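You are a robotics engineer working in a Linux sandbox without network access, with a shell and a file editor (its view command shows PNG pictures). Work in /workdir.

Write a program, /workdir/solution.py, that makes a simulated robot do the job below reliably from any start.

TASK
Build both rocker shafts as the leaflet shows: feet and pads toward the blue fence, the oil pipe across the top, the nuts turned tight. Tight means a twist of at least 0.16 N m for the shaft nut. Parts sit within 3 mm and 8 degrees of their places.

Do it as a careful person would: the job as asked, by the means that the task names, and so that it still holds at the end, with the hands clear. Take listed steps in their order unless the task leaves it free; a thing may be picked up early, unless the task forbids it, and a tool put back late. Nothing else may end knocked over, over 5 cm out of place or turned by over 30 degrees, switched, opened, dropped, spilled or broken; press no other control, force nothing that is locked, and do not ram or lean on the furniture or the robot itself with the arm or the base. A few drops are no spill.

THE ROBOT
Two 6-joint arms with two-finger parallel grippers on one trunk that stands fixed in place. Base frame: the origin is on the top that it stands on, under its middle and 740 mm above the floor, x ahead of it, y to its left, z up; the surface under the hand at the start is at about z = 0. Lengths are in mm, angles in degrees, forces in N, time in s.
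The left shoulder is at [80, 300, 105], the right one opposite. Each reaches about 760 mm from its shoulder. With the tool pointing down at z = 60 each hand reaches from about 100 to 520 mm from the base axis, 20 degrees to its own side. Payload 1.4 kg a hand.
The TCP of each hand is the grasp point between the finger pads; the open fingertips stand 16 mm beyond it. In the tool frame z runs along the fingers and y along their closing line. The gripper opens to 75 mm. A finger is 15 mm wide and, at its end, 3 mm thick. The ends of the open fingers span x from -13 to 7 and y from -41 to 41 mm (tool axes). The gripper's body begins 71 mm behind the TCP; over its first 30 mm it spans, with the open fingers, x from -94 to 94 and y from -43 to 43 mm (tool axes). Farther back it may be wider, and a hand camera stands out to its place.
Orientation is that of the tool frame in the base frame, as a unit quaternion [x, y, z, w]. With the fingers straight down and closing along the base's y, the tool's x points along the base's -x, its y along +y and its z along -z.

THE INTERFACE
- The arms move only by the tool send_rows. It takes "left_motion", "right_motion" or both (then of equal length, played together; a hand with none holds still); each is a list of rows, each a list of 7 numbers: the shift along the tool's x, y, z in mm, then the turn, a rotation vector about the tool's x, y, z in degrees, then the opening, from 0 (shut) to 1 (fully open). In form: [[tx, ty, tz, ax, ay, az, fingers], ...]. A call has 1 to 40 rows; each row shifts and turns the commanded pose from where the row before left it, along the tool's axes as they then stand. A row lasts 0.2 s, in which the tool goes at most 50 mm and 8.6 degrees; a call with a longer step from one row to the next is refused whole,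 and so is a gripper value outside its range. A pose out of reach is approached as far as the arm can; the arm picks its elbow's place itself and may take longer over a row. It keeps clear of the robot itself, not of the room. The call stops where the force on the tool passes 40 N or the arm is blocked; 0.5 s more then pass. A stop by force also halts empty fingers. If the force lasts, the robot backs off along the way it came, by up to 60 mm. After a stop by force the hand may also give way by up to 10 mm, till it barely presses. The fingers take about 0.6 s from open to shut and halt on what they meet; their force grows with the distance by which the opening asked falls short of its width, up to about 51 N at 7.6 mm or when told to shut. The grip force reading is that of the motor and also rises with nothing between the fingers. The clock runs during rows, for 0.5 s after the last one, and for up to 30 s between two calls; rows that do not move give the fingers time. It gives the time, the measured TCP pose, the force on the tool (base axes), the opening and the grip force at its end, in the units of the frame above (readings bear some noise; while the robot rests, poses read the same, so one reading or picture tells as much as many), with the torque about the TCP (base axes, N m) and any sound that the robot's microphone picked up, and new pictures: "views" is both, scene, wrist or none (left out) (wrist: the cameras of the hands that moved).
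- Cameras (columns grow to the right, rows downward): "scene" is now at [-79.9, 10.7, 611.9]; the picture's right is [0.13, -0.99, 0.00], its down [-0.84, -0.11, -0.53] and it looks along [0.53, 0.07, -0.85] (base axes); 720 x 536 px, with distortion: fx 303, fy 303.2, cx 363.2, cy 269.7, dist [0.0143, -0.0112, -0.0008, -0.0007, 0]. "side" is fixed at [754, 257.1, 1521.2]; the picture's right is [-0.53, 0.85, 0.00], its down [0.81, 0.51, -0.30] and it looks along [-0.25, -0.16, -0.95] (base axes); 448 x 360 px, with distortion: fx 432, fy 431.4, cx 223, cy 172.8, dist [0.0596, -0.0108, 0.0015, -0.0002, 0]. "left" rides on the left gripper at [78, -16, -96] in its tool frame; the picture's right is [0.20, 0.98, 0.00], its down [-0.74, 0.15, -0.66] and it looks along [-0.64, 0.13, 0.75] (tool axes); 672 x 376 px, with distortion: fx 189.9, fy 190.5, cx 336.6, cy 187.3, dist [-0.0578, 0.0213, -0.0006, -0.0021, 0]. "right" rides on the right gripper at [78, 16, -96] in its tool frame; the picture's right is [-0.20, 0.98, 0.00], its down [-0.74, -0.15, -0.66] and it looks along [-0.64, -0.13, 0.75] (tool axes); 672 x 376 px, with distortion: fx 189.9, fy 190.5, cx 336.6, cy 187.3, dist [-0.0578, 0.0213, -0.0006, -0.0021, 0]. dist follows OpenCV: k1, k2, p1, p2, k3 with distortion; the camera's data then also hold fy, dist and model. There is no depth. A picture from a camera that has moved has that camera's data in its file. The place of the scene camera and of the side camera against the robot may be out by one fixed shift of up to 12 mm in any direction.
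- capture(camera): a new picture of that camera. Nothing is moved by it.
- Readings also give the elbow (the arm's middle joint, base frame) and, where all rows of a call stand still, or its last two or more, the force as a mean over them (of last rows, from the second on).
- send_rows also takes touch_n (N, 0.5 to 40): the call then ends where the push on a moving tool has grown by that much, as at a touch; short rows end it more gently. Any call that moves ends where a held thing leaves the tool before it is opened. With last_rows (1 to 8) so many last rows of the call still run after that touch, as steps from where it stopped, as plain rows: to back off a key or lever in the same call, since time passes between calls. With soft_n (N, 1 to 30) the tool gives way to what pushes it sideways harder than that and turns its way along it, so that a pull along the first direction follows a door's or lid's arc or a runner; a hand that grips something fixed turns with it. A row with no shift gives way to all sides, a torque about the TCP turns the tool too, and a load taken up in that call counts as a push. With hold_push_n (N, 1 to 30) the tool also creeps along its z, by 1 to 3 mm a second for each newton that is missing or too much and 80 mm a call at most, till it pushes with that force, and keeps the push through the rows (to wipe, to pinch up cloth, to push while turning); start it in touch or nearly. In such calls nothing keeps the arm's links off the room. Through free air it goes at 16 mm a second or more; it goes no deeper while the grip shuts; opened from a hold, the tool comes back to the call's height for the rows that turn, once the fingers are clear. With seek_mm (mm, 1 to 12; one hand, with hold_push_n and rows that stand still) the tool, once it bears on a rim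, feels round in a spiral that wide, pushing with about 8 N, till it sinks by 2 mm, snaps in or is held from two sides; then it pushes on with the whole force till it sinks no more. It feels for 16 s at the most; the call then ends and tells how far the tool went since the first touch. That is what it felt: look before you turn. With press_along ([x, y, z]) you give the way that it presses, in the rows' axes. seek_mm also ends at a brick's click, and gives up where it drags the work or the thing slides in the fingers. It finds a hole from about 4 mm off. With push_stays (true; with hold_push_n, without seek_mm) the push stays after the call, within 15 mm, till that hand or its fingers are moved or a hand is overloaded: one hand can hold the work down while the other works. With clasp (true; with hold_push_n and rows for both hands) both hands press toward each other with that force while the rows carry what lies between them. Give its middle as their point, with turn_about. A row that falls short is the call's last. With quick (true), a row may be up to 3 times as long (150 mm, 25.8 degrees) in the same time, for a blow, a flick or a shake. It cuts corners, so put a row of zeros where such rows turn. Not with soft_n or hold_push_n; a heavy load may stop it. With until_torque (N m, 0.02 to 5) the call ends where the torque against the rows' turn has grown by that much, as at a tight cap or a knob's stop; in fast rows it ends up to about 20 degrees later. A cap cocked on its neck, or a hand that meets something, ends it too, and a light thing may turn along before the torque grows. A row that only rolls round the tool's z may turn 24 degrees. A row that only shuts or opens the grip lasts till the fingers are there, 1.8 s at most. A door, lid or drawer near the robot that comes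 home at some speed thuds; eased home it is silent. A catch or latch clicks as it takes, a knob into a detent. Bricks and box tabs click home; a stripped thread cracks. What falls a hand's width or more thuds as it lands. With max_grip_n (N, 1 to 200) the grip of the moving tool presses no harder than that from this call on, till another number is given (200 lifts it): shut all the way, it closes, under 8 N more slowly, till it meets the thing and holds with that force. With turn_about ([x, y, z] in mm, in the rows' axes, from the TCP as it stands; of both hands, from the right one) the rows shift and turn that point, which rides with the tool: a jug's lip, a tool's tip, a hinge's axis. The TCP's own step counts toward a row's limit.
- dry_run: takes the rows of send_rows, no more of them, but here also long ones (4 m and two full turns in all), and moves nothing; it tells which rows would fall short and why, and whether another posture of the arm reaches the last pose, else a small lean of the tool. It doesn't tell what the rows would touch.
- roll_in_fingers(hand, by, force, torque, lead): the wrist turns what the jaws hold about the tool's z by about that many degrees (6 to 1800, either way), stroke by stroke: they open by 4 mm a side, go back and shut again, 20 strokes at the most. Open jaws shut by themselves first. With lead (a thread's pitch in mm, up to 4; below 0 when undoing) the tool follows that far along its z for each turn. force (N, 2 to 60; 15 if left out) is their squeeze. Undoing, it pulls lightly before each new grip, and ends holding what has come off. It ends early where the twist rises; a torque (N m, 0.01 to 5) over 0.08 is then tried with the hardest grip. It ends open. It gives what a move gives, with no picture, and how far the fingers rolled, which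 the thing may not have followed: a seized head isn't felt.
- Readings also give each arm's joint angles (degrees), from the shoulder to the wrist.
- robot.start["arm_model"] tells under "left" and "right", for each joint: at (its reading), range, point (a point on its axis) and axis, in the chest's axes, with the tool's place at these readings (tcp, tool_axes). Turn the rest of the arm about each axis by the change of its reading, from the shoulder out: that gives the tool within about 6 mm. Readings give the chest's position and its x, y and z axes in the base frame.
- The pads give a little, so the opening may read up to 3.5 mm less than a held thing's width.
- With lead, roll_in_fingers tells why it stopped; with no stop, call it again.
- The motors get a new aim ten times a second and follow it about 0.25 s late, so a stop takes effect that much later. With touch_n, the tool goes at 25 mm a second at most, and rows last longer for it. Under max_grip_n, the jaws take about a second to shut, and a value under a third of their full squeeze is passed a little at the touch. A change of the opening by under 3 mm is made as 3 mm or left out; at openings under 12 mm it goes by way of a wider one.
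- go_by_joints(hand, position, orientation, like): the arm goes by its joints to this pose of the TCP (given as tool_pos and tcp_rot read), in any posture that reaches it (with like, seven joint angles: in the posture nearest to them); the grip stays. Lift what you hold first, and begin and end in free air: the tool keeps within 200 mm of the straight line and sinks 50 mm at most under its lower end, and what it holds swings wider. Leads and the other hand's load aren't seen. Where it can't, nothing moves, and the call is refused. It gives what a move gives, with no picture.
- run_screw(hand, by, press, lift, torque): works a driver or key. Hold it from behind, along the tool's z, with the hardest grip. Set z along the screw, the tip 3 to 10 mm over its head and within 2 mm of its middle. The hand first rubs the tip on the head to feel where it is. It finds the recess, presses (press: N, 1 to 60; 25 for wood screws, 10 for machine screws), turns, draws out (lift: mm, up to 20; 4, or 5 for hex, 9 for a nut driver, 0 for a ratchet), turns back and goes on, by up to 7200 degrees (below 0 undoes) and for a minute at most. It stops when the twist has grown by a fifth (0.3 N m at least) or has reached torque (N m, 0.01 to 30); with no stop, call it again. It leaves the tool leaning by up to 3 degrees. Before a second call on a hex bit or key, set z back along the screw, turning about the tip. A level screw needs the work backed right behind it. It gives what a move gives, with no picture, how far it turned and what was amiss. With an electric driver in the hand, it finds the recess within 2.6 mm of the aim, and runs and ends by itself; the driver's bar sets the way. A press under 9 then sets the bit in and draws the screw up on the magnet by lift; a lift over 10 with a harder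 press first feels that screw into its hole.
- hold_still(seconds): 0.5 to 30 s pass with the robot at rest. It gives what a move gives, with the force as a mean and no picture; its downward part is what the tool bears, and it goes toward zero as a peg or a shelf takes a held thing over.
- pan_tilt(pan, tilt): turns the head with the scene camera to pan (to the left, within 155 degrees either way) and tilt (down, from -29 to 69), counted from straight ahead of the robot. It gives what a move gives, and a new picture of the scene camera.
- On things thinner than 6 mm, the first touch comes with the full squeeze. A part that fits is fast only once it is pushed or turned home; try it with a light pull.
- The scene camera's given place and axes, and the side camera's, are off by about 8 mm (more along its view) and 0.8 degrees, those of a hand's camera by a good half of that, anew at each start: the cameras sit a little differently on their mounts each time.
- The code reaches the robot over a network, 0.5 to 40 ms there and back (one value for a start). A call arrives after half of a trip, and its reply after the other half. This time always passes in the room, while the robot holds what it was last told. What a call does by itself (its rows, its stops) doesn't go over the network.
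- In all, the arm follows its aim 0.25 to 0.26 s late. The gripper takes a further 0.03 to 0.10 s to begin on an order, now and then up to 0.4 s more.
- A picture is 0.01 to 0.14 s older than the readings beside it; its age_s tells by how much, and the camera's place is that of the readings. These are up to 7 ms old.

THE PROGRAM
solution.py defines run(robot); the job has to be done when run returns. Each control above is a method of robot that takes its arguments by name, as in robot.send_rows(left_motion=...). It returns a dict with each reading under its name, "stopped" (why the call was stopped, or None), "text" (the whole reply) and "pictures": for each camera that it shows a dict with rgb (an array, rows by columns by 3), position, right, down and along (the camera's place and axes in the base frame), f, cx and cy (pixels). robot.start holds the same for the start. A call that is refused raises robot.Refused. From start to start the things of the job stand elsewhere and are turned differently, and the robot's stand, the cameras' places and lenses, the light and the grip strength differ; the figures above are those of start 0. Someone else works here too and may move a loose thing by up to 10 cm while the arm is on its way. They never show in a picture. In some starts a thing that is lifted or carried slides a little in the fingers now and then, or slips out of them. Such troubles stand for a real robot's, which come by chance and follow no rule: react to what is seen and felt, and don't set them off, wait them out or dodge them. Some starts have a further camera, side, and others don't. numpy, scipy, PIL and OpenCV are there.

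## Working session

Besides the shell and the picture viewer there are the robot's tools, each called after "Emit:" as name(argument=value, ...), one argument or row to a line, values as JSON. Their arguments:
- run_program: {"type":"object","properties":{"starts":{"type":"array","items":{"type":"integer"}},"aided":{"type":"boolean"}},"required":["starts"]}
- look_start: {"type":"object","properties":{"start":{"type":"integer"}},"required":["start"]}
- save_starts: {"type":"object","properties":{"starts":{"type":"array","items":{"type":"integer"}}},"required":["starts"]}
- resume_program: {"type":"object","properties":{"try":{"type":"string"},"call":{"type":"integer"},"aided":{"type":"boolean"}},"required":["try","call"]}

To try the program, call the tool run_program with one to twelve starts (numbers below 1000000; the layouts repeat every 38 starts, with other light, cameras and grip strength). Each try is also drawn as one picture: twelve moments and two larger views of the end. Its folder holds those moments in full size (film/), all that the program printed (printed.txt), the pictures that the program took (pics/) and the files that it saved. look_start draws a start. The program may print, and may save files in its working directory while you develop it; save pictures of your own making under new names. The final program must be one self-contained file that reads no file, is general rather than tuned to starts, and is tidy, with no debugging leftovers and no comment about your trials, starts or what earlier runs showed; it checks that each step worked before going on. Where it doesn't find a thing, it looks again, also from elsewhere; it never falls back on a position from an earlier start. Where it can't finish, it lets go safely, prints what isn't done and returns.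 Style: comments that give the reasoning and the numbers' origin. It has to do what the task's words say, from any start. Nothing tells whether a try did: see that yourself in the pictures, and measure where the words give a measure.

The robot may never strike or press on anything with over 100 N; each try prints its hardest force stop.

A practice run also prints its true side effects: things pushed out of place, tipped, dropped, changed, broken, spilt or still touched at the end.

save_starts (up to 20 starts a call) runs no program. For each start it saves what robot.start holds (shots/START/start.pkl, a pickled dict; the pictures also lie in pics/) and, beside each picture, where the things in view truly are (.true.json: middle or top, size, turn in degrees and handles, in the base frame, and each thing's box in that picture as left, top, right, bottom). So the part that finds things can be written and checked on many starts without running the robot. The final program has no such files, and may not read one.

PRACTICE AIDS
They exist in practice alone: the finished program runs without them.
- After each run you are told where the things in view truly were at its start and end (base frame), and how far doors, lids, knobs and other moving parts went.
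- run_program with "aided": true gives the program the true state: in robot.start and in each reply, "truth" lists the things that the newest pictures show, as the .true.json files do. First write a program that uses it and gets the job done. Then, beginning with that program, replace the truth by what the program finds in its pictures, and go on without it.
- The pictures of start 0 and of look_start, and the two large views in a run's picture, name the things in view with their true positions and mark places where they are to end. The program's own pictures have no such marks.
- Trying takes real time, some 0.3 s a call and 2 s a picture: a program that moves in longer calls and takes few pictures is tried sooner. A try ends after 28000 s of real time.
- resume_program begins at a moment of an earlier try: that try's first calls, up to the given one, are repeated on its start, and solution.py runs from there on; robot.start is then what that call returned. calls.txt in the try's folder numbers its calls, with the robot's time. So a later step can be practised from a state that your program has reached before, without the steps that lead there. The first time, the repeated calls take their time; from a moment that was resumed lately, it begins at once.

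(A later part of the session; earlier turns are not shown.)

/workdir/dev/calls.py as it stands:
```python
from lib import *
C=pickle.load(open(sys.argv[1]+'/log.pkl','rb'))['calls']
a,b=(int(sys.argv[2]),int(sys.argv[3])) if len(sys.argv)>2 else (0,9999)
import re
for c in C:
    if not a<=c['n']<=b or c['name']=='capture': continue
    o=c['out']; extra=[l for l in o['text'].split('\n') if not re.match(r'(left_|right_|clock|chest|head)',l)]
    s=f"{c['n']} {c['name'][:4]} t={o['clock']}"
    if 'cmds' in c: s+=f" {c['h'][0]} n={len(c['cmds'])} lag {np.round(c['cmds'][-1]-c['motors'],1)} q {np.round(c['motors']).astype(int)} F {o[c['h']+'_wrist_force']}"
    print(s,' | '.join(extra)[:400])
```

```bash
cd /workdir; ls runs | tail -8; ls runs/045*; cat dev/notes.txt | tail -20; cat dev/ok.py; cat src/c_parts.py
```

```text
044_start520
044_start522
044_start524
044_start525
044_start526
044_start527
045_start513
045_start520
runs/045_start513:
calls.txt
film
film.png
log.pkl
notes.txt
pics
printed.txt
solution.py

runs/045_start520:
calls.txt
film
film.png
log.pkl
notes.txt
pics
printed.txt
solution.py
 468 p-1    stroke 3 80.00 [0.  0.  0.1] False 18
 473 p-1    stroke 4 80.00 [0.  0.  0.1] False 18
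 478 p-1    stroke 5 80.00 [0.  0.  0.1] False 18
 483 p-1    stroke 6 80.00 [0.  0.  0.1] False 18
 488 p-1    stroke 7 80.00 [0.  0.  0.1] False 18
 493 p-1    stroke 8 80.00 [0.  0.  0.1] False 18
 498 p-1    stroke 9 80.00 [0.  0.  0.1] False 18
 503 p-1    stroke 10 80.00 [0.  0.  0.1] False 18
 508 p-1    stroke 11 80.00 [0.  0.  0.1] False 18
 513 p-1    stroke 12 80.00 [0.  0.  0.1] False 18
 518 p-1    stroke 13 80.00 [0.  0.  0.1] False 18
 523 p-1    stroke 14 80.00 [0.  0.  0.1] False 18
 528 p-1    stroke 15 80.00 [0.  0.  0.1] False 18
 533 p-1    stroke 16 80.00 [0.  0.  0.1] False 18
 538 p-1    stroke 17 80.00 [0.  0.  0.1] False 18
 543 p-1  STOP torque
 544 p-1    stroke 18 80.00 [0.  0.  0.6] True 18
 549 p-1    tight 2 177.96 [0.  0.  0.6] 18
 552 p-1    fixture [0. 0. 0. 0. 0. 0.] 0.80 100
 552 p-1    seated nut [0. 0. 0. 0.] 0.80 100"""Summary of a batch's notes: troubles, stops, worst grasp offsets."""
import sys,glob,re,numpy as np
for d in sorted(glob.glob('/workdir/runs/%s_*'%sys.argv[1])):
    t=open(d+'/notes.txt').read().split('\n')
    offs=[np.linalg.norm([float(x) for x in re.search(r'\[(.*)\]',l).group(1).split()][:3]) for l in t if 'grasp off' in l]
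    print(d[-12:],'worst grasp %.1f'%max(offs),'shifts',sum(' shift ' in l for l in t),'drags',sum('DRAG' in l for l in t),'pushes',sum('  push ' in l for l in t),'entries',sum(' entry ' in l for l in t),[l.strip()[:70] for l in t if 'TROUBLE' in l or 'CRASH' in l])


# ----------------------------------------------------------------------------
# The parts, measured from hand camera pictures. A part's origin is the middle of its bore's lower
# end (the pipe's: midway between its eyes), and in its place it has the fixture's axes.
# ----------------------------------------------------------------------------
PITCHES = (*range(5, 50, 5), 48)    # beyond that the camera would touch the bench


class Hold:
    """A way to hold a part; tool is the tool's pose in the part's frame."""

    def __init__(self, x, y, toe, heading, off, pitch, width):
        heading = heading + off
        self.pitch, self.width, self.toe, self.middle = pitch, width, toe, np.array([x, y, toe + 6, 1])
        self.awkward = 0.1 * abs(off)
        rot = attitude(heading, pitch)
        # The fingers' lowest corner lies so far behind (x, y) that the pads are centred on it.
        corner = np.array([x, y, toe]) - (8 - 0.22 * pitch) * turn(2, heading)[:, 0]
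        self.tool = pose(rot, corner - rot @ (FINGER_FACE, 0, FINGER_Z[0]))

    def rolled(self, angle, z):
        """The same hold on a round bar that runs along x at the height z, turned about it."""
        hold, swing = copy(self), pose(at=(0, 0, z)) @ pose(turn(0, angle)) @ pose(at=(0, 0, -z))
        hold.tool, hold.middle = swing @ self.tool, swing @ self.middle
        hold.pitch, hold.awkward = 180 - lean_of(hold.tool), 0.15 * abs(angle)
        return hold

    def at(self, frames):
        """The tool's poses for a part that lies at frames; the fingertips stay over the bench."""
        tools = frames @ self.tool
        tools[..., 2, 3] += np.maximum(0, -self.toe - frames[..., 2, 3])
        return tools


class Kind:
    """period: the turn after which it looks the same (0 for round parts).

    discs (x, y, radius, top) cover it from above. A grip is (x, y, heading, play, width): the
    fingers close across the heading, which may be off by play before they touch the part elsewhere.
    toe is the fingertips' height over the part's underside. pinches (x, y, z, heading, roll, width)
    are all the lines along which fingers could close on it, if only to shift it on the bench.
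    downs are its directions that may point down after a fall, unless it looks upright again.
    """

    def __init__(self, name, height, period, toe, discs, grips, pinches, downs):
        self.name, self.height, self.period = name, height, period
        self.middle = max(height / 2, toe + 5)
        self.turns = np.arange(0, 360, period or 15)
        self.seatings = dict.fromkeys(self.turns, 0)    # the yaws in which it may go on, and their cost
        self.holds = [Hold(x, y, toe, heading, off, pitch, width) for x, y, heading, play, width in grips
                      for off in np.unique(np.linspace(-play, play, 5)) for pitch in PITCHES]
        self.discs, self.pinches, self.shape = np.array(discs, float), np.array(pinches, float), Shape()
        self.bores, self.face = [], np.zeros((0, 3))    # face: points on its top, to read its colour at
        self.balls = np.array([(x + u, y + v, z, size) for x, y, radius, top in self.discs
                               for size in [min(4, top / 2)] for z in {size, top - size}
                               for u, v in circle(0, 0, radius - size, 8 if radius > 9 else 1 + 3 * (radius > 5))])
        self.centre = (self.balls[:, :3].min(0) + self.balls[:, :3].max(0)) / 2
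        self.radius = (norm(self.balls[:, :3] - self.centre, axis=1) + self.balls[:, 3]).max()
        self.rests = []         # its poses with the centre over the origin
        for down in [(0, 0, -1), *downs]:
            rest = pose(Rotation.align_vectors([(0, 0, -1)], [down])[0].as_matrix()) @ pose(at=-self.centre)
            self.rests.append(shifted(rest, (0, 0, -lowest(rest, self.balls))))

    def blocks(self, frame):
        """Posts that cover it, however it lies."""
        x, y, radius, top = self.discs.T
        cos, sin = abs(frame[2, 2]), norm(frame[2, :2])
        return [post(u, v, r + sin * h, w + cos * h + sin * r)
                for (u, v, w), r, h in zip(place(frame, np.c_[x, y, top / 2]), radius, top / 2)]

    def gaps(self, balls):
        """How far balls of its own frame keep from it; below 0 inside."""
        x, y, radius, top = self.discs.T
        side = np.hypot(balls[..., :1] - x, balls[..., 1:2] - y) - radius
        return corner_gap(side, np.abs(balls[..., 2:3] - top / 2) - top / 2).min(-1) - balls[..., 3]

    def ring(self, x, outer, bore, low, high, arcs=((0, 360),)):
        for start, end in arcs:
            self.shape.arc(x, 0, high, outer, (end - start) // 15, start, end)
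            self.shape.arc(x, 0, low, outer, (end - start) // 24, start, end)
        for z in (low, high):
            self.shape.arc(x, 0, z, bore, 16)
        self.shape.rod((x, 0, low), (x, 0, high), outer + 0.25, int((high - low) / 4) + 1)
        self.shape.prism(circle(x, 0, outer, 24), low, high)
        self.bores.append((x, bore))
        self.face = np.vstack([self.face, np.c_[circle(x, 0, 0.4 * bore + 0.6 * outer), np.full(16, high)]])

    def wall(self, a, b, low, high, count):
        self.shape.line((*a, high), (*b, high), count)
        self.shape.line((*a, low), (*b, low), (count + 1) // 2)


def make_round(name, outer, height, toe):
    kind = Kind(name, height, 0, toe, [(0, 0, outer, height)], [(0, 0, 0, 0, 2 * outer)],
                [(0, 0, height / 2, 0, 0, 2 * outer)], [(0, 1, 0)])
    kind.ring(0, outer - 0.15, 10.3, 0.3, height - 0.3)
    return kind


def make_pedestal():
    kind = Kind("pedestal", 22, 360, 5,
                [(0, 0, 17, 22), (-9, 20, 9, 22), (9, 20, 9, 22), (0, 20, 9, 22),
                 (-19, 25.4, 4, 22), (19, 25.4, 4, 22)],
                [(0, 0, 90, 10, 34), (0, 0, 270, 12, 34), (0, 6, 0, 0, 46.4), (0, 6, 180, 0, 46.4)],
                [(0, 0, 11, 90, 0, 34), (0, 6, 11, 0, 0, 46.4)], [(0, 1, 0), (1, -0.25, 0)])
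    kind.ring(0, 16.75, 10.45, 0.2, 21.9, ((135, 405),))
    kind.shape.prism([(-22.9, 21.7), (22.9, 21.7), (22.9, 29.4), (-22.9, 29.4)], 0, 21.9)
    kind.shape.prism([(-12.9, 12), (12.9, 12), (17.1, 21.7), (-17.1, 21.7)], 0, 21.9)
    kind.wall((-22.9, 29.4), (22.9, 29.4), 0, 21.9, 12)
    for s in (-1, 1):
        outline = [(s * 12.9, 12), (s * 17.1, 21.7), (s * 22.9, 21.7), (s * 22.9, 29.4)]
        for a, b in zip(outline, outline[1:]):
            kind.wall(a, b, 0, 21.9, 2)
        for corner in outline[2:]:
            kind.shape.line((*corner, 0), (*corner, 21.9), 3)
    return kind


def make_rocker(name, length):
    pad = 8 - length
    kind = Kind(name, 16, 360, 3.5,
                [(0, 0, 17, 16), (-22, 0, 9.5, 15), (-34, 0, 8, 15), (pad, 5.5, 9.5, 15), (22, 0, 9, 15),
                 (36, 0, 8, 16), (36, -12, 7, 15), (36, 15, 5, 13)],
                [(0, 0, 0, 25, 34), (0, 0, 180, 25, 34)],
                [(0, 0, 8, heading, 0, 34) for heading in (-20, 0, 20)]
                + [(-34, 0, 8, 0, 0, 15), (pad, 5.5, 8, 0, 0, 17.5), (22, 0, 8, 0, 0, 17),
                   (-22, 0, 8, 0, 90, 13), (0, 0, 8, 0, 90, 16)], [(0, 0, 1), (0, 1, 0), (-0.1, -1, 0)])
    # Straight ahead of an arm the wrist may lack a few degrees; then it goes on askew and is set true.
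    kind.seatings = {yaw: 2.5 * abs(yaw) for yaw in range(-9, 10, 3)}
    kind.ring(0, 16.7, 10.3, 0.3, 15.7, ((42, 138), (222, 318)))
    shape = kind.shape
    shape.prism([(-length, -3.6), (-12, -10.5), (-12, 10.5), (-length, 3.6)], 1.5, 14.2)
    shape.prism([(12, -10.7), (29, -6.8), (29, 6.8), (12, 10.7)], 1.5, 14.2)
    shape.prism(circle(pad, 6.2, 7.9), 1.5, 14.2)
    shape.prism([(29, -7), (43, -7), (43, 7), (29, 7)], 1.5, 14.2)
    kind.face = np.array([(x, y, 14.2) for x in np.linspace(pad, 26, 12) for y in (-2, 2) if abs(x) > 17])
    kind.wall((-length, -3.6), (-13, -10.4), 1.5, 14.2, 12)
    kind.wall((-13, 10.4), (pad + 9, 6.2), 1.5, 14.2, 8)
    kind.wall((-length, -3.6), (-length, 6.2), 1.5, 14.2, 2)
    for z in (1.5, 14.2):
        shape.arc(pad, 6.2, z, 7.9, 8, 0, 180)
    shape.line((-length, -3.6, 1.5), (-length, -3.6, 14.2), 3)
    for s in (-1, 1):
        kind.wall((13, s * 10.5), (26, s * 7.4), 1.5, 14.2, 4)
    shape.rod((36, -5, 8), (36, 6, 8), 6.8, 3)      # the adjuster's boss, and its screw
    shape.rod((36, 8, 8), (36, 17, 8), 3.9, 3)
    for y in (-18, 20.3):
        shape.line((34, y, 8), (38, y, 8), 2)
    return kind


def make_pipe():
    kind = Kind("pipe", 8, 180, 10,
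                [(s * x, 0, r, top) for s in (-1, 1) for x, r, top in (
                    (65, 14, 8), (47, 5, 8), (38, 5, 9), (29, 5, 17), (20, 5, 24), (12, 5, 24), (4, 5, 24))],
                [(0, 0, 0, 0, 8)],
                [(x, 0, z, 0, roll, 8) for x, z in ((0, 19.5), (42, 4)) for roll in range(0, 180, 20)]
                + [(65, 0, 4, heading, 0, 27.5) for heading in (-40, -20, 0, 20, 40)], [(0, 0.81, 0.59)])
    # Straight ahead of an arm, the wrist can only bring the pipe to the studs leaning toward the fence.
    kind.holds += [hold.rolled(angle, 19.5) for hold in kind.holds[1:7] for angle in (-30, -15, 15, 30)]
    kind.middle = 19.5
    kind.shape.rod((-19, 0, 19.5), (19, 0, 19.5), 4, 10)
    for s in (-1, 1):
        kind.ring(s * 65, 13.6, 6.65, 0.3, 7.7)
        kind.shape.prism([(s * 44 + u, v) for u, v in ((-9, -3), (9, -3), (9, 3), (-9, 3))], 1, 6)
        kind.shape.rod((s * 50, 0, 4), (s * 37, 0, 4), 4, 3)
        kind.shape.rod((s * 33, 0, 6.2), (s * 23, 0, 17.3), 4, 3)
    return kind


def make_nut():
    kind = Kind("nut", 15, 60, 4, [(0, 0, 11.5, 15)], [(0, 0, 0, 0, 19)], [(0, 0, 8, 0, 0, 19), (0, 0, 8, 30, 0, 22)],
                [(0, 1, 0.12), (0, 0, 1)])
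    corners = circle(0, 0, 10.9, 6)
    kind.shape.prism(corners, 0, 15)
    kind.bores, kind.face = [(0, 5.55)], np.c_[circle(0, 0, 7.8), np.full(16, 15)]
    for z in (0, 15):
        kind.shape.arc(0, 0, z, 5.55, 12)
    kind.shape.arc(0, 0, 0.6, 11.2, 14)             # the flange
    for a, b in zip(corners, np.roll(corners, 1, 0)):
        kind.shape.line((*a, 15), (*b, 15), 4)
        kind.shape.line((*a, 2), (*a, 15), 2)
    return kind


PEDESTAL, PIPE, NUT = make_pedestal(), make_pipe(), make_nut()
INLET, EXHAUST = make_rocker("inlet rocker", 59.6), make_rocker("exhaust rocker", 51.6)
WASHER, SLEEVE = make_round("washer", 16, 4, -4), make_round("sleeve", 14, 24, 6)
KINDS = (PEDESTAL, INLET, EXHAUST, WASHER, SLEEVE, PIPE, NUT)
ROCKERS = (INLET, EXHAUST)
RACK_Z = 12.0       # the washers lie on the ridges of a rack
```

```bash
cd /workdir; grep -n "DRAG\|dragged\|examine\|TROUBLE\|STOP" runs/045_start513/notes.txt | cut -c1-200 | head -40; grep -h "DRAG" runs/04[0-5]*/notes.txt runs/03*/notes.txt | cut -c1-170 | head -50; cat dev/sh.py
```

```text
52:  68 p23  examine pedestal [398.3 443.7   0. ] 51.93 at [398.1 438.8   0. ] lean 0.00 yaw 18.65 [6.9 0.  0. ]
84: 114 p33  examine pedestal [195.2  81.2   0. ] 50.67 at [195.2  88.3   0. ] lean 0.00 yaw 148.71 [6.9 0.  0. ]
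150: 212 p55  examine inlet rocker [478.1 446.1   0. ] 71.23 at [477.4 436.6   0. ] lean 0.00 yaw -87.87 [7.4 0.  0. ]
240: 358 p85  examine inlet rocker [482.5 440.6   0. ] 77.68 at [474.2 446.4   0. ] lean 0.00 yaw 146.31 [8.3 0.  0. ]
261: 389 p91    shift 3.08 left [775.4 334.7] lean 0.00 DRAG [-0.5  0.6 -0.7] [-2.3 -6.2 32.1] [-87.   49.3  -0. ]
264: 399 p93  STOP stopped (left hand): the force on the tool passed its limit at 40 N (the readings are from after the stop); the commanded pose is now the measured one
266: 400 p93    dragged [-82.   45.    7.4] [8.4 0.2 0. ]
271: 407 p95  examine exhaust rocker [710.  378.6   0. ] 68.98 at [765.9 336.   -0. ] lean 0.00 yaw -91.63 [8.2 0.  0. ]
275: 407 p95    shift 3.70 left [765.9 336. ] lean 0.00 DRAG [-0.2  0.7 -0.7] [-1.4 -5.3 32.6] [-88.3  46.9  -0. ]
279: 423 p97    dragged [-77.5  42.6  18.3] [8.1 1.  0.2]
284: 430 p99  examine exhaust rocker [692.4 375.6   0. ] 73.06 at [697.9 372.2  -0. ] lean 0.00 yaw -75.62 [8.2 0.  0. ]
298: 449 p103 examine exhaust rocker [184.3   1.1   0. ] 68.21 at [185.8   5.2   0. ] lean 0.00 yaw 88.00 [7.8 0.  0. ]
336: 507 p115   shift 4.00 left [391.7  18.6] lean 0.00 DRAG [-0.4  0.4 -0.8] [-6.9  1.5 22.3] [-94.5  32.7  -0. ]
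340: 517 p117   dragged [-93.1  31.4   2. ] [ 1.9 -4.7 -0.1]
345: 524 p119 examine washer [313.6  46.3   0. ] 47.05 at [305.6  50.2  -0. ] lean 0.00 yaw 135.01 [8.9 0.  0. ]
376: 570 p129 examine pedestal [176.6  32.5   0. ] 48.89 at [184.   31.3  -0. ] lean 0.00 yaw 87.78 [6.4 0.  0. ]
510: 825 p168 STOP stopped in row 4 (left hand): the torque grew by the amount asked; the commanded pose is now the measured one
531: 864 p173 examine nut [450.1 -26.7   0. ] 36.32 at [450.9 -26.6   0. ] lean 0.00 yaw 0.94 [7.6 0.  0. ]
580:1003 p185 STOP stopped in row 4 (left hand): the torque grew by the amount asked; the commanded pose is now the measured one
 415 p100   shift 3.44 left [771.7 351.3] lean 0.00 DRAG [-0.5  0.6 -0.7] [-2.9 -8.5 32. ] [-91.2  41.   -0. ]
 959 p195   shift 4.00 right [128.7 355.1] lean 0.00 DRAG [-0.7  0.4 -0.6] [ -1.3 -11.   30.3] [ 36.8 -93.   -0. ]
 482 p145   shift -0.38 left [790.3 587.1] lean 0.00 DRAG [-0.   0.9 -0.5] [-50.7   2.1  28.1] [-97.9 -20.5  -0. ]
 498 p149   shift 0.34 left [782.7 591.8] lean 0.00 DRAG [-0.1  0.9 -0.5] [-50.4   9.9  28.1] [-99.7  -7.1  -0. ]
 512 p153   shift -0.46 left [770.6 592.5] lean 0.00 DRAG [-0.  -0.8 -0.6] [-49.2   5.2  29.5] [-33.4 -22.   -0. ]
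 526 p157   shift 1.29 left [765.6 599.9] lean 0.00 DRAG [-0.3  0.8 -0.5] [-52.1   9.2  28.9] [-99.3 -11.8  -0. ]
 474 p126   shift -1.00 left [788.2 585. ] lean 0.00 DRAG [ 0.1  0.9 -0.5] [-46.    4.3  27.8] [-98.4 -17.7  -0. ]
 495 p130   shift -1.00 left [779.4 589.6] lean 0.00 DRAG [-0.1  0.9 -0.5] [-54.    9.6  28.3] [-40.  -2.  -0.]
 510 p134   shift -0.07 left [756.8 592.2] lean 0.00 DRAG [ 0.1  0.8 -0.6] [-51.7   8.7  30.1] [-39.1  -8.6  -0. ]
 527 p138   shift -0.04 left [730.3 590.7] lean 0.00 DRAG [-0.1 -0.8 -0.6] [-10.2  -4.1  30.5] [-31.4 -24.8  -0. ]
 541 p142   shift 1.76 left [716.9 580.3] lean 0.00 DRAG [ 0.1 -0.8 -0.7] [-9.3 -3.3 31.4] [-34.1 -20.9  -0. ]
 555 p146   shift 1.78 left [704.5 573.9] lean 0.00 DRAG [-0.1  0.7 -0.7] [-7.3 -0.7 31.9] [-39.8  -4.2  -0. ]
 390 p93    shift 4.00 left [436.4 302.7] lean 0.00 DRAG [-0.5 -0.5 -0.7] [-3.4  8.  33.1] [-41.3  50.2  -0. ]
 442 p114   shift 3.57 left [771. 329.] lean 0.00 DRAG [-0.1  0.7 -0.7] [-6.5 -5.8 31.7] [-91.1  41.2  -0. ]
 457 p118   shift 4.00 left [725.2 354.1] lean 0.00 DRAG [-0.5  0.5 -0.7] [-7.5 -7.1 32.6] [-96.5  26.4  -0. ]
 904 p189   shift 4.00 right [143.9 332.1] lean 0.00 DRAG [-0.7  0.5 -0.5] [ -1.7 -11.6  29.6] [ 39.7 -91.8  -0. ]
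 331 p78    shift 4.00 right [529.5   2.6] lean 0.00 DRAG [-0.5 -0.2 -0.8] [-9.6  9.4 34.8] [   3.1 -100.    -0. ]
 467 p123   shift -180.29 left [801.3 583.8] lean 178.82 DRAG [-0.   0.9 -0.5] [-55.1   3.3 -12.8] [-98. -20.  -0.]
 499 p135   shift -0.71 left [797.3 587.7] lean 0.00 DRAG [ 0.   0.9 -0.5] [-50.4   7.3  28.3] [-99.6  -8.4  -0. ]
 520 p139   shift -0.83 left [759.7 594.4] lean 0.00 DRAG [-0.2  0.8 -0.6] [-52.2   8.5  29.5] [-40.   -0.1  -0. ]
 534 p143   shift -0.57 left [736.6 596.5] lean 0.00 DRAG [-0.2  0.8 -0.6] [-11.9   1.5  30.2] [-98.9  14.6  -0. ]
 550 p147   shift 2.20 left [684.  602.6] lean 0.00 DRAG [-0.3  0.7 -0.7] [-6.   1.5 31.8] [-98.2  18.9  -0. ]
 565 p151   shift 3.10 left [643.6 611.8] lean 0.00 DRAG [-0.3  0.6 -0.7] [-6.2  2.2 33.1] [-99.   14.4  -0. ]
 389 p91    shift 3.08 left [775.4 334.7] lean 0.00 DRAG [-0.5  0.6 -0.7] [-2.3 -6.2 32.1] [-87.   49.3  -0. ]
 407 p95    shift 3.70 left [765.9 336. ] lean 0.00 DRAG [-0.2  0.7 -0.7] [-1.4 -5.3 32.6] [-88.3  46.9  -0. ]
 507 p115   shift 4.00 left [391.7  18.6] lean 0.00 DRAG [-0.4  0.4 -0.8] [-6.9  1.5 22.3] [-94.5  32.7  -0. ]
 872 p179   shift 15.88 right [116.3 336.7] lean 0.00 DRAG [-0.4 -0.8 -0.5] [  4.2 -17.1  27.8] [52. 30.  0.]
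 908 p190   shift 15.88 right [116.6 336.5] lean 0.00 DRAG [-0.4 -0.8 -0.5] [-5.7 -9.6 27.8] [52. 30.  0.]
 949 p202   shift 7.98 right [117.2 336.1] lean 0.00 DRAG [-0.4 -0.8 -0.5] [-5.8 -9.3 27.8] [52. 30.  0.]
 981 p210   shift 6.43 right [116.6 336. ] lean 0.00 DRAG [-0.5 -0.7 -0.5] [-13.9  11.7  29. ] [52. 30.  0.]
1021 p219   shift -1.58 right [115.3 336.3] lean 0.00 DRAG [-0.4 -0.8 -0.5] [ 14.3 -13.   27.8] [52. 30.  0.]
1057 p229   shift -12.63 right [115.9 336.4] lean 0.00 DRAG [-0.4 -0.8 -0.5] [-5.7 -9.5 27.8] [52. 30.  0.]
1089 p237   shift -16.92 right [115.6 337.4] lean 0.00 DRAG [-0.4 -0.8 -0.5] [ 14.7 -12.4  27.8] [52. 30.  0.]
1121 p245   shift -16.17 right [116.1 336.5] lean 0.00 DRAG [-0.5 -0.7 -0.5] [-13.9  11.7  29. ] [52. 30.  0.]
1165 p257   shift -22.96 right [116. 338.] lean 0.00 DRAG [-0.5 -0.7 -0.5] [-14.   11.6  29. ] [52. 30.  0.]
1198 p265   shift -29.95 right [116.  337.7] lean 0.00 DRAG [-0.3 -0.8 -0.5] [  4.2 -12.   28. ] [52. 30.  0.]
 359 p82    shift 23.92 left [430.8 306.4] lean 0.00 DRAG [ 0.  -0.7 -0.7] [-11.   10.   30.5] [-30.  52.   0.]
 398 p99    shift 23.61 left [787.8 336.7] lean 0.00 DRAG [-0.4 -0.8 -0.5] [-13.9 -11.4  29.2] [-60.   0.   0.]
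 415 p103   shift 23.61 left [768.8 333.9] lean 0.00 DRAG [-0.4  0.7 -0.6] [-12.4  -9.2  31.3] [-60.   0.   0.]
 430 p107   shift 23.61 left [761.8 330.4] lean 0.00 DRAG [-0.1 -0.7 -0.7] [-17.1  -8.8  30.9] [-60.   0.   0.]
 447 p111   shift 23.61 left [760.3 331.4] lean 0.00 DRAG [-0.1 -0.7 -0.7] [-17.6  -8.5  30.9] [-60.   0.   0.]
 462 p115   shift 23.61 left [757.7 330.5] lean 0.00 DRAG [-0.1 -0.7 -0.7] [-17.2  -8.7  30.9] [-60.   0.   0.]
 478 p119   shift 23.61 left [759.6 331.6] lean 0.00 DRAG [-0.1 -0.7 -0.7] [-17.5  -8.5  30.9] [-60.   0.   0.]
 491 p123   shift 23.61 left [758.5 331.2] lean 0.00 DRAG [-0.1 -0.7 -0.7] [-17.1  -8.7  30.9] [-60.   0.   0.]
 504 p127   shift 23.61 left [761.1 333.7] lean 0.00 DRAG [-0.1 -0.7 -0.7] [-17.5  -8.5  30.9] [-60.   0.   0.]
 536 p136   shift 23.61 left [761.4 334. ] lean 0.00 DRAG [-0.1 -0.7 -0.7] [-17.3  -8.6  30.9] [-60.   0.   0.]
 551 p140   shift 23.61 left [765.3 334.9] lean 0.00 DRAG [-0.1 -0.7 -0.7] [-17.7  -8.4  30.9] [-60.   0.   0.]
 564 p144   shift 23.61 left [763.1 334.8] lean 0.00 DRAG [-0.1 -0.7 -0.7] [-17.2  -8.7  30.9] [-60.   0.   0.]
 579 p148   shift 23.61 left [765.1 335.9] lean 0.00 DRAG [-0.1 -0.7 -0.7] [-17.5  -8.5  30.9] [-60.   0.   0.]
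 597 p152   shift 23.61 left [765.2 337. ] lean 0.00 DRAG [-0.1 -0.7 -0.7] [-17.8  -8.4  30.9] [-60.   0.   0.]
# show logged pictures: sh.py run "[idx]" cols scale [crop]
from lib import *
L=pickle.load(open(sys.argv[1]+'/log.pkl','rb'))['log']
if len(sys.argv)<3: print([(i,l['tag']) for i,l in enumerate(L)]); sys.exit()
idx=eval(sys.argv[2]); sc=float(sys.argv[4]); x0,x1,y0,y1=eval(sys.argv[5]) if len(sys.argv)>5 else (0,720,0,536); ims=[]
for i in idx:
    l=L[i]; im=unpack(l)['pic']['rgb']; px=l.get('px',np.zeros((0,2)))
    if 'mask' in l: im=np.where(logview(l).mask[...,None]>0,im//2+np.array([50,0,0],np.uint8),im)
    if l['cam']!='scene': im=im[::-1,::-1]; px=np.array([671,375])-px
    ims.append(draw_px(im[y0:y1,x0:x1],px-[x0,y0],sc))
mont(ims,int(sys.argv[3]),labels=[f"{i} {L[i]['tag']}" for i in idx])
```

```bash
cd /workdir/dev; cat cm.py | head -30; cat ../runs/044_start513/printed.txt; python calls.py ../runs/044_start513 505 535 | cut -c1-200
```

```text
"""Montage of a clean run's hand pictures: run first last step cols scale."""
import sys,glob,cv2,numpy as np,re
run,a,b,step,cols,sc=sys.argv[1],*map(int,sys.argv[2:6]),float(sys.argv[6])
fs=sorted((int(re.search(r'/(\d+)_',f.split('pics')[1]).group(1)),f) for f in glob.glob('/workdir/runs/%s/pics/*.png'%run))
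fs=[(n,f) for n,f in fs if a<=n<=b][::step]; out=[]
for n,f in fs:
    im=cv2.resize(cv2.imread(f),(int(672*sc),int(376*sc)),interpolation=cv2.INTER_AREA); cv2.putText(im,'%d %s'%(n,f.split('_')[-1][0]),(3,14),0,0.5,(0,255,255),1); out.append(im)
out+=[0*out[0]]*(-len(out)%cols)
cv2.imwrite('/workdir/v/m.png',np.vstack([np.hstack(out[i:i+cols]) for i in range(0,len(out),cols)])); print([n for n,_ in fs])
Trying again, as the left arm was stopped: stopped in row 9 (left hand): the held thing left the tool; the commanded pose is now the measured one.
Trying again, as no sleeve is in sight.
Trying again, as no sleeve is in sight.
Trying again, as no sleeve is in sight.
A nut is tight, at 0.47 N m.
A nut is tight, at 0.44 N m.Traceback (most recent call last):
  File "/workdir/dev/calls.py", line 2, in <module>
    C=pickle.load(open(sys.argv[1]+'/log.pkl','rb'))['calls']
                  ~~~~^^^^^^^^^^^^^^^^^^^^^^^^^^^^^
FileNotFoundError: [Errno 2] No such file or directory: '../runs/044_start513/log.pkl'
```

```bash
cd /workdir/dev; sed -n 505,535p ../runs/044_start513/calls.txt | cut -c1-220; python cm.py 044_start513 508 532 1 3 0.7
```

```text
505 1479.3 s send_rows
506 1482.6 s send_rows
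507 1482.6 s capture
508 1489.6 s send_rows
509 1489.6 s capture
510 1491.5 s go_by_joints
511 1492.4 s send_rows
512 1493.9 s send_rows
513 1502.7 s send_rows
514 1504.4 s send_rows
515 1505.1 s go_by_joints
516 1512.9 s send_rows
517 1513.6 s go_by_joints
518 1521.3 s send_rows
519 1523.4 s pan_tilt
520 1525.8 s pan_tilt
521 1526.6 s go_by_joints
522 1534.3 s send_rows
523 1535.1 s go_by_joints
524 1542.9 s send_rows
525 1544.6 s pan_tilt
526 1546.0 s pan_tilt
527 1547.8 s pan_tilt
528 1565.5 s go_by_joints
529 1571.6 s send_rows
530 1571.6 s capture
531 1579.2 s send_rows
532 1579.2 s capture
533 1590.7 s send_rows
534 1590.7 s capture
535 1599.9 s send_rows
[509, 515, 517, 523, 525, 527, 529, 531]
```

View /workdir/v/m.png

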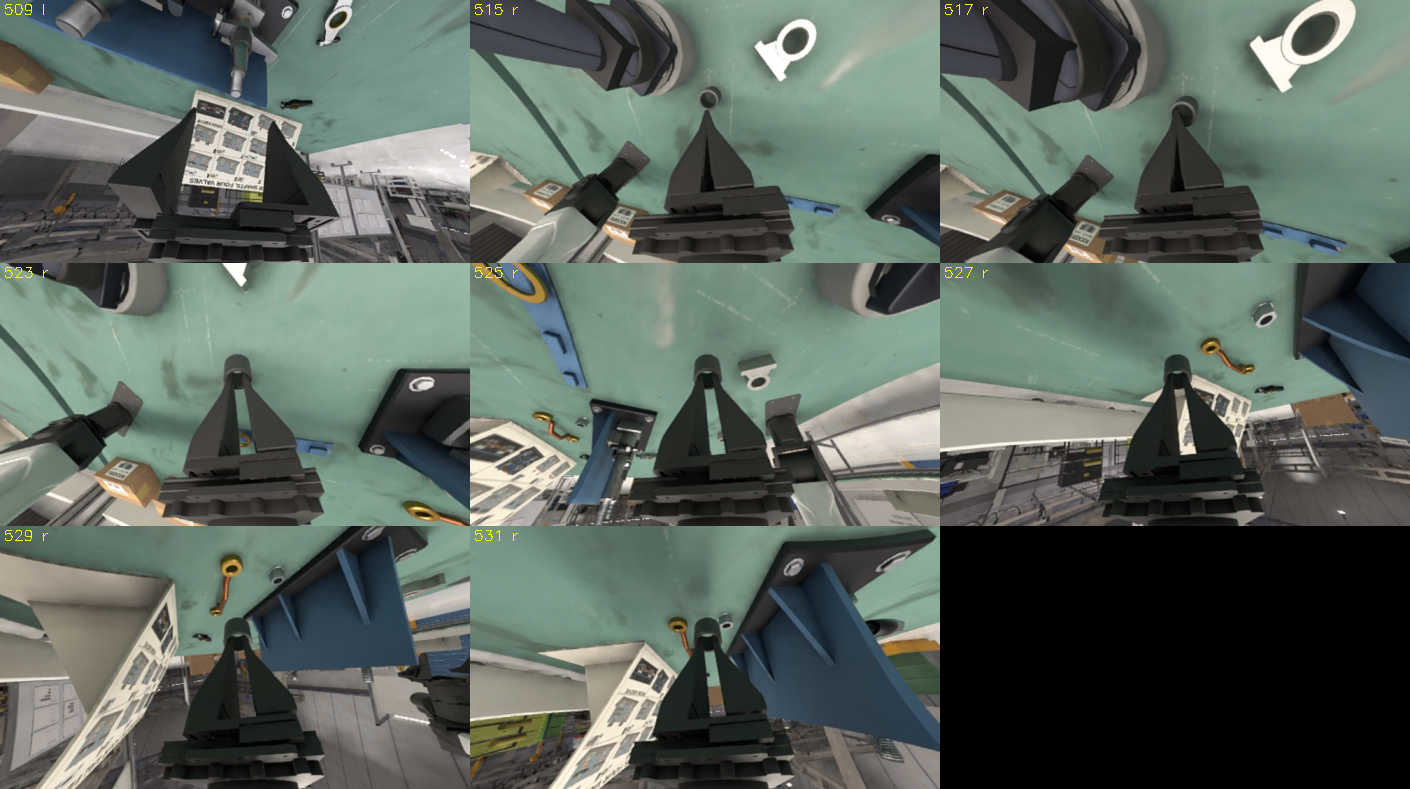

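```bash
cd /workdir/dev; cat h.py e15.py; echo ------; cat e21.py; echo -----; ls ../runs/044_start513/pics | sed -n 1,400p | tr '\n' ' ' | cut -c1-6000 | grep -o "\b5[0-3][0-9]_[a-z]*" | tr '\n' ' '; grep -n capture ../runs/044_start513/calls.txt | sed -n 100,150p | cut -d: -f2 | tr '\n' ';'
```

```text
# ---- dev harness
import pickle,time,io,zlib,traceback
np.set_printoptions(suppress=True,linewidth=200,precision=1)
LOG=[]; CALLS=[]; NOTES=[]; SNAP={}
def note(*a,fit=None,parts=None):
    if parts is not None and hasattr(parts[0],'log'):
        l=parts[0].log; l['mask']=np.packbits(parts[0].mask); l['frame']=parts[0].frame.copy(); l['tag']+=' find'
        l['px']=np.vstack([np.zeros((0,2))]+[parts[0].project(place(p.frame,p.kind.shape.points[::2])) for p in parts[1]]); l['found']=[(p.kind.name,p.frame,p.trust,p.features) for p in parts[1]]
    s=' '.join('%.2f'%x if isinstance(x,(float,np.floating)) else str(x) for x in a)
    NOTES.append('%4d p%-3d %s'%(CALLS[-1]['n'] if CALLS else 0,len(LOG)-1,s))
    if fit is not None and hasattr(fit.view,'log'):
        l=fit.view.log; l['px']=np.vstack([l.get('px',np.zeros((0,2))),fit.visible(fit.x)[1]]); l['tag']=(l['tag']+' '+str(a[0]).strip())[:28]
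def look(self):
    p=self.robot.capture(camera=self.hand)['pictures'][self.hand]
    v=View(p); v.cover_gripper(self.mount,self.gap); v.frame=self.tool@self.mount
    p=dict(p); p['jpg']=cv2.imencode('.webp',p.pop('rgb'),[cv2.IMWRITE_WEBP_QUALITY,101])[1]
    LOG.append(dict(cam=self.hand,h=self.hand,tag='',pic=p,frame=v.frame.copy(),mount=self.mount,gap=self.gap,q=self.q.copy(),n=CALLS[-1]['n'],
       chain=dict(vars(self.chain)),kind=self.kind and self.kind.name,hold=self.hold)); v.log=LOG[-1]
    return v
Arm.look=look
class Spy:
    def __init__(s,robot,n=0): s.r=robot; s.start=robot.start; s.Refused=robot.Refused; s.n=n
    def __getattr__(s,name):
        def call(**k):
            out=getattr(s.r,name)(**k); s.n+=name!='dry_run'
            CALLS.append(dict(n=s.n,name=name,args=k,out={a:b for a,b in out.items() if a!='pictures'}))
            if out.get('stopped'): note('STOP',out['stopped'])
            if 'scene' in out.get('pictures',{}):
                p=dict(out['pictures']['scene']); p['jpg']=cv2.imencode('.webp',p.pop('rgb'),[cv2.IMWRITE_WEBP_QUALITY,101])[1]; LOG.append(dict(cam='scene',tag='scene',pic=p,n=s.n))
            return out
        return call
_send=Arm.send
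def send(self,commands,**o):
    try: return _send(self,commands,**o)
    finally: CALLS[-1].update(h=self.hand,cmds=np.array(commands),motors=self.motors.copy(),tool=self.tool)
Arm.send=send
CLS=lambda:{k:v for k,v in globals().items() if isinstance(v,type) and v.__module__==Arm.__module__}
def freeze(o):
    if isinstance(o,Kind): return ('@kind',o.name)
    if isinstance(o,Spy): return ('@robot',)
    if type(o).__name__ in CLS(): return ('@obj',type(o).__name__,id(o),{k:freeze(v) for k,v in vars(o).items() if k not in ('tones','slants','rgb','log')})
    if isinstance(o,list): return [freeze(x) for x in o]
    if isinstance(o,dict): return {freeze(k):freeze(v) for k,v in o.items()}
    return o.copy() if isinstance(o,np.ndarray) else o
def thaw(o,robot,seen):
    if isinstance(o,tuple) and o and isinstance(o[0],str) and o[0][:1]=='@':
        if o[0]=='@kind': return [k for k in KINDS if k.name==o[1]][0]
        if o[0]=='@robot': return robot
        if o[2] not in seen: seen[o[2]]=x=object.__new__(CLS()[o[1]]); vars(x).update({k:thaw(v,robot,seen) for k,v in o[3].items()})
        return seen[o[2]]
    if isinstance(o,list): return [thaw(x,robot,seen) for x in o]
    if isinstance(o,dict): return {thaw(k,robot,seen):thaw(v,robot,seen) for k,v in o.items()}
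    return o
def snap(job): SNAP[job.robot.n]=zlib.compress(pickle.dumps(freeze(job)),1); note('SNAP',job.robot.n,len(job.work.fitted),'clock',[c['out']['clock'] for c in CALLS if 'clock' in c['out']][-1:])
def restore(robot,run,n):
    job=thaw(pickle.loads(zlib.decompress(pickle.load(open('/workdir/runs/%s/log.pkl'%run,'rb'))['snap'][n])),robot,{})
    for a in job.arms.values(): a.command=None; a.bound_for=None; a.trail=[]; a.arrival=None
    vars(job).setdefault('setbacks',[]); vars(job).setdefault('lost_at',{}); vars(job).setdefault('last_place',None)
    if job.bench.bare.shape!=BENCH.shape[:2]: old=job.bench; job.bench=Bench(job.work.fixture); job.bench.parts=old.parts; job.stale=True
    vars(job).setdefault('workers',list(job.arms.values()))
    vars(job.bench).setdefault('rack',[])
    vars(job.bench).setdefault('odd',job.bench.bare&False)
    return job
def save(**k):
    pickle.dump(dict(log=LOG,calls=CALLS,snap=SNAP,**k),open('log.pkl','wb')); open('notes.txt','w').write('\n'.join(NOTES)+'\n')
_head=Job.head_view
def head_view(s,*a):
    v=_head(s,*a); v.log=LOG[-1]; return v
Job.head_view=head_view
_step,_run,_check=Job.step,run,Job.check_rockers
UPTO=99; RESUME=None; JOB=[]
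def step(s,kind,shaft):
    JOB[:]=[s]; s.asked=getattr(s,'asked',0)+1
    if s.asked<=len(s.work.fitted): return
    if vars(s).pop('stale',0): s.overlook(s.head_views())
    snap(s)
    if len(s.work.fitted)>=UPTO: raise Trouble('enough')
    _step(s,kind,shaft)
def check(s):
    if s.asked<len(s.work.fitted): return []
    snap(s); return _check(s)
Job.step,Job.check_rockers=step,check
def run(robot):
    spy=Spy(robot,RESUME[1] if RESUME else 0)
    if RESUME:
        Job.__init__=lambda s,r:vars(s).update(vars(restore(r,*RESUME)),asked=0); Job.prepare=lambda s:None
    try: _run(spy)
    except Exception: note('CRASH',traceback.format_exc()); raise
    finally: save(fixture=JOB and JOB[0].work.fixture,parts=JOB and [(p.kind.name,p.frame,p.trust) for p in JOB[0].bench.parts])

------
RESUME=('040_start243',941)
def _run(robot):
    job=Job(robot)
    for part in job.work.fitted[-2:][::-1]:
        seat=part.frame
        ways = {arm: widest_swing(arm.chain, job.room(), seat) for arm in job.workers}
        arm = job.use(max(ways, key=lambda arm: ways[arm][0])); _,hold,(start,end)=ways[arm]
        at=lambda z,h: seat @ flat(0, 0, z - seat[2, 3], h) @ hold.tool
        heading=lambda: wrap(heading_of(inv(seat) @ arm.tool) - 90) + 90
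        mid=(start+end)/2; arm.width=hold.width
        arm.grip(hold.width+NUT_SPARE); arm.go_to(at(OVER_STUD,mid),job.airspace())
        nut=arm.see_nut(job.work,shifted(seat,(0,0,1)),2)
        h0=mid+30-(mid+30-yaw_of(inv(seat)@nut))%60
        arm.glide(at(nut[2,3],h0-8)); arm.glide(at(nut[2,3],h0-4),stride=6); print('free back',arm.torque); arm.glide(at(nut[2,3],h0),stride=6); print('free back',arm.torque); arm.settle(at(nut[2,3],h0),2,2)
        nut=arm.see_nut(job.work,nut,1); print('nut',nut[2,3],yaw_of(inv(seat)@nut)%60,'heading',heading())
        arm.grip(0); print('gap',arm.gap,arm.torque)
        for by in (1,1.5,2,2.5,3,3.5,4,4.5,5,5,5,5,5,5,5,5):
            arm.glide(at(nut[2,3],heading()+by),stride=6); o=robot.hold_still(seconds=0.5); print(by,'%.1f'%heading(),'%.2f'%arm.torque[2],o[arm.hand+'_wrist_torque'][2],arm.gap)
        arm.let_go(NUT_SPARE); nut=arm.see_nut(job.work,nut,1); print('nut',nut[2,3],yaw_of(inv(seat)@nut)%60)
        arm.glide(at(OVER_STUD,heading()),stride=12)
-----
347 1046.5 s capture;350 1073.3 s capture;353 1077.1 s capture;364 1100.4 s capture;366 1105.2 s capture;369 1128.8 s capture;373 1133.7 s capture;376 1137.9 s capture;378 1142.8 s capture;384 1150.0 s capture;397 1174.3 s capture;400 1181.0 s capture;408 1196.5 s capture;411 1204.0 s capture;413 1206.7 s capture;416 1211.0 s capture;418 1216.9 s capture;422 1221.9 s capture;432 1244.8 s capture;434 1253.4 s capture;438 1267.5 s capture;441 1271.2 s capture;447 1278.3 s capture;449 1285.3 s capture;453 1290.1 s capture;461 1306.5 s capture;467 1339.2 s capture;469 1341.8 s capture;474 1357.8 s capture;476 1365.7 s capture;478 1377.8 s capture;480 1385.1 s capture;482 1389.5 s capture;487 1409.3 s capture;489 1415.8 s capture;491 1423.4 s capture;493 1428.1 s capture;495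 1436.2 s capture;497 1445.4 s capture;499 1451.4 s capture;501 1456.0 s capture;504 1468.5 s capture;507 1482.6 s capture;509 1489.6 s capture;530 1571.6 s capture;532 1579.2 s capture;534 1590.7 s capture;536 1599.9 s capture;538 1608.0 s capture;540 1612.6 s capture;542 1619.6 s capture;
```

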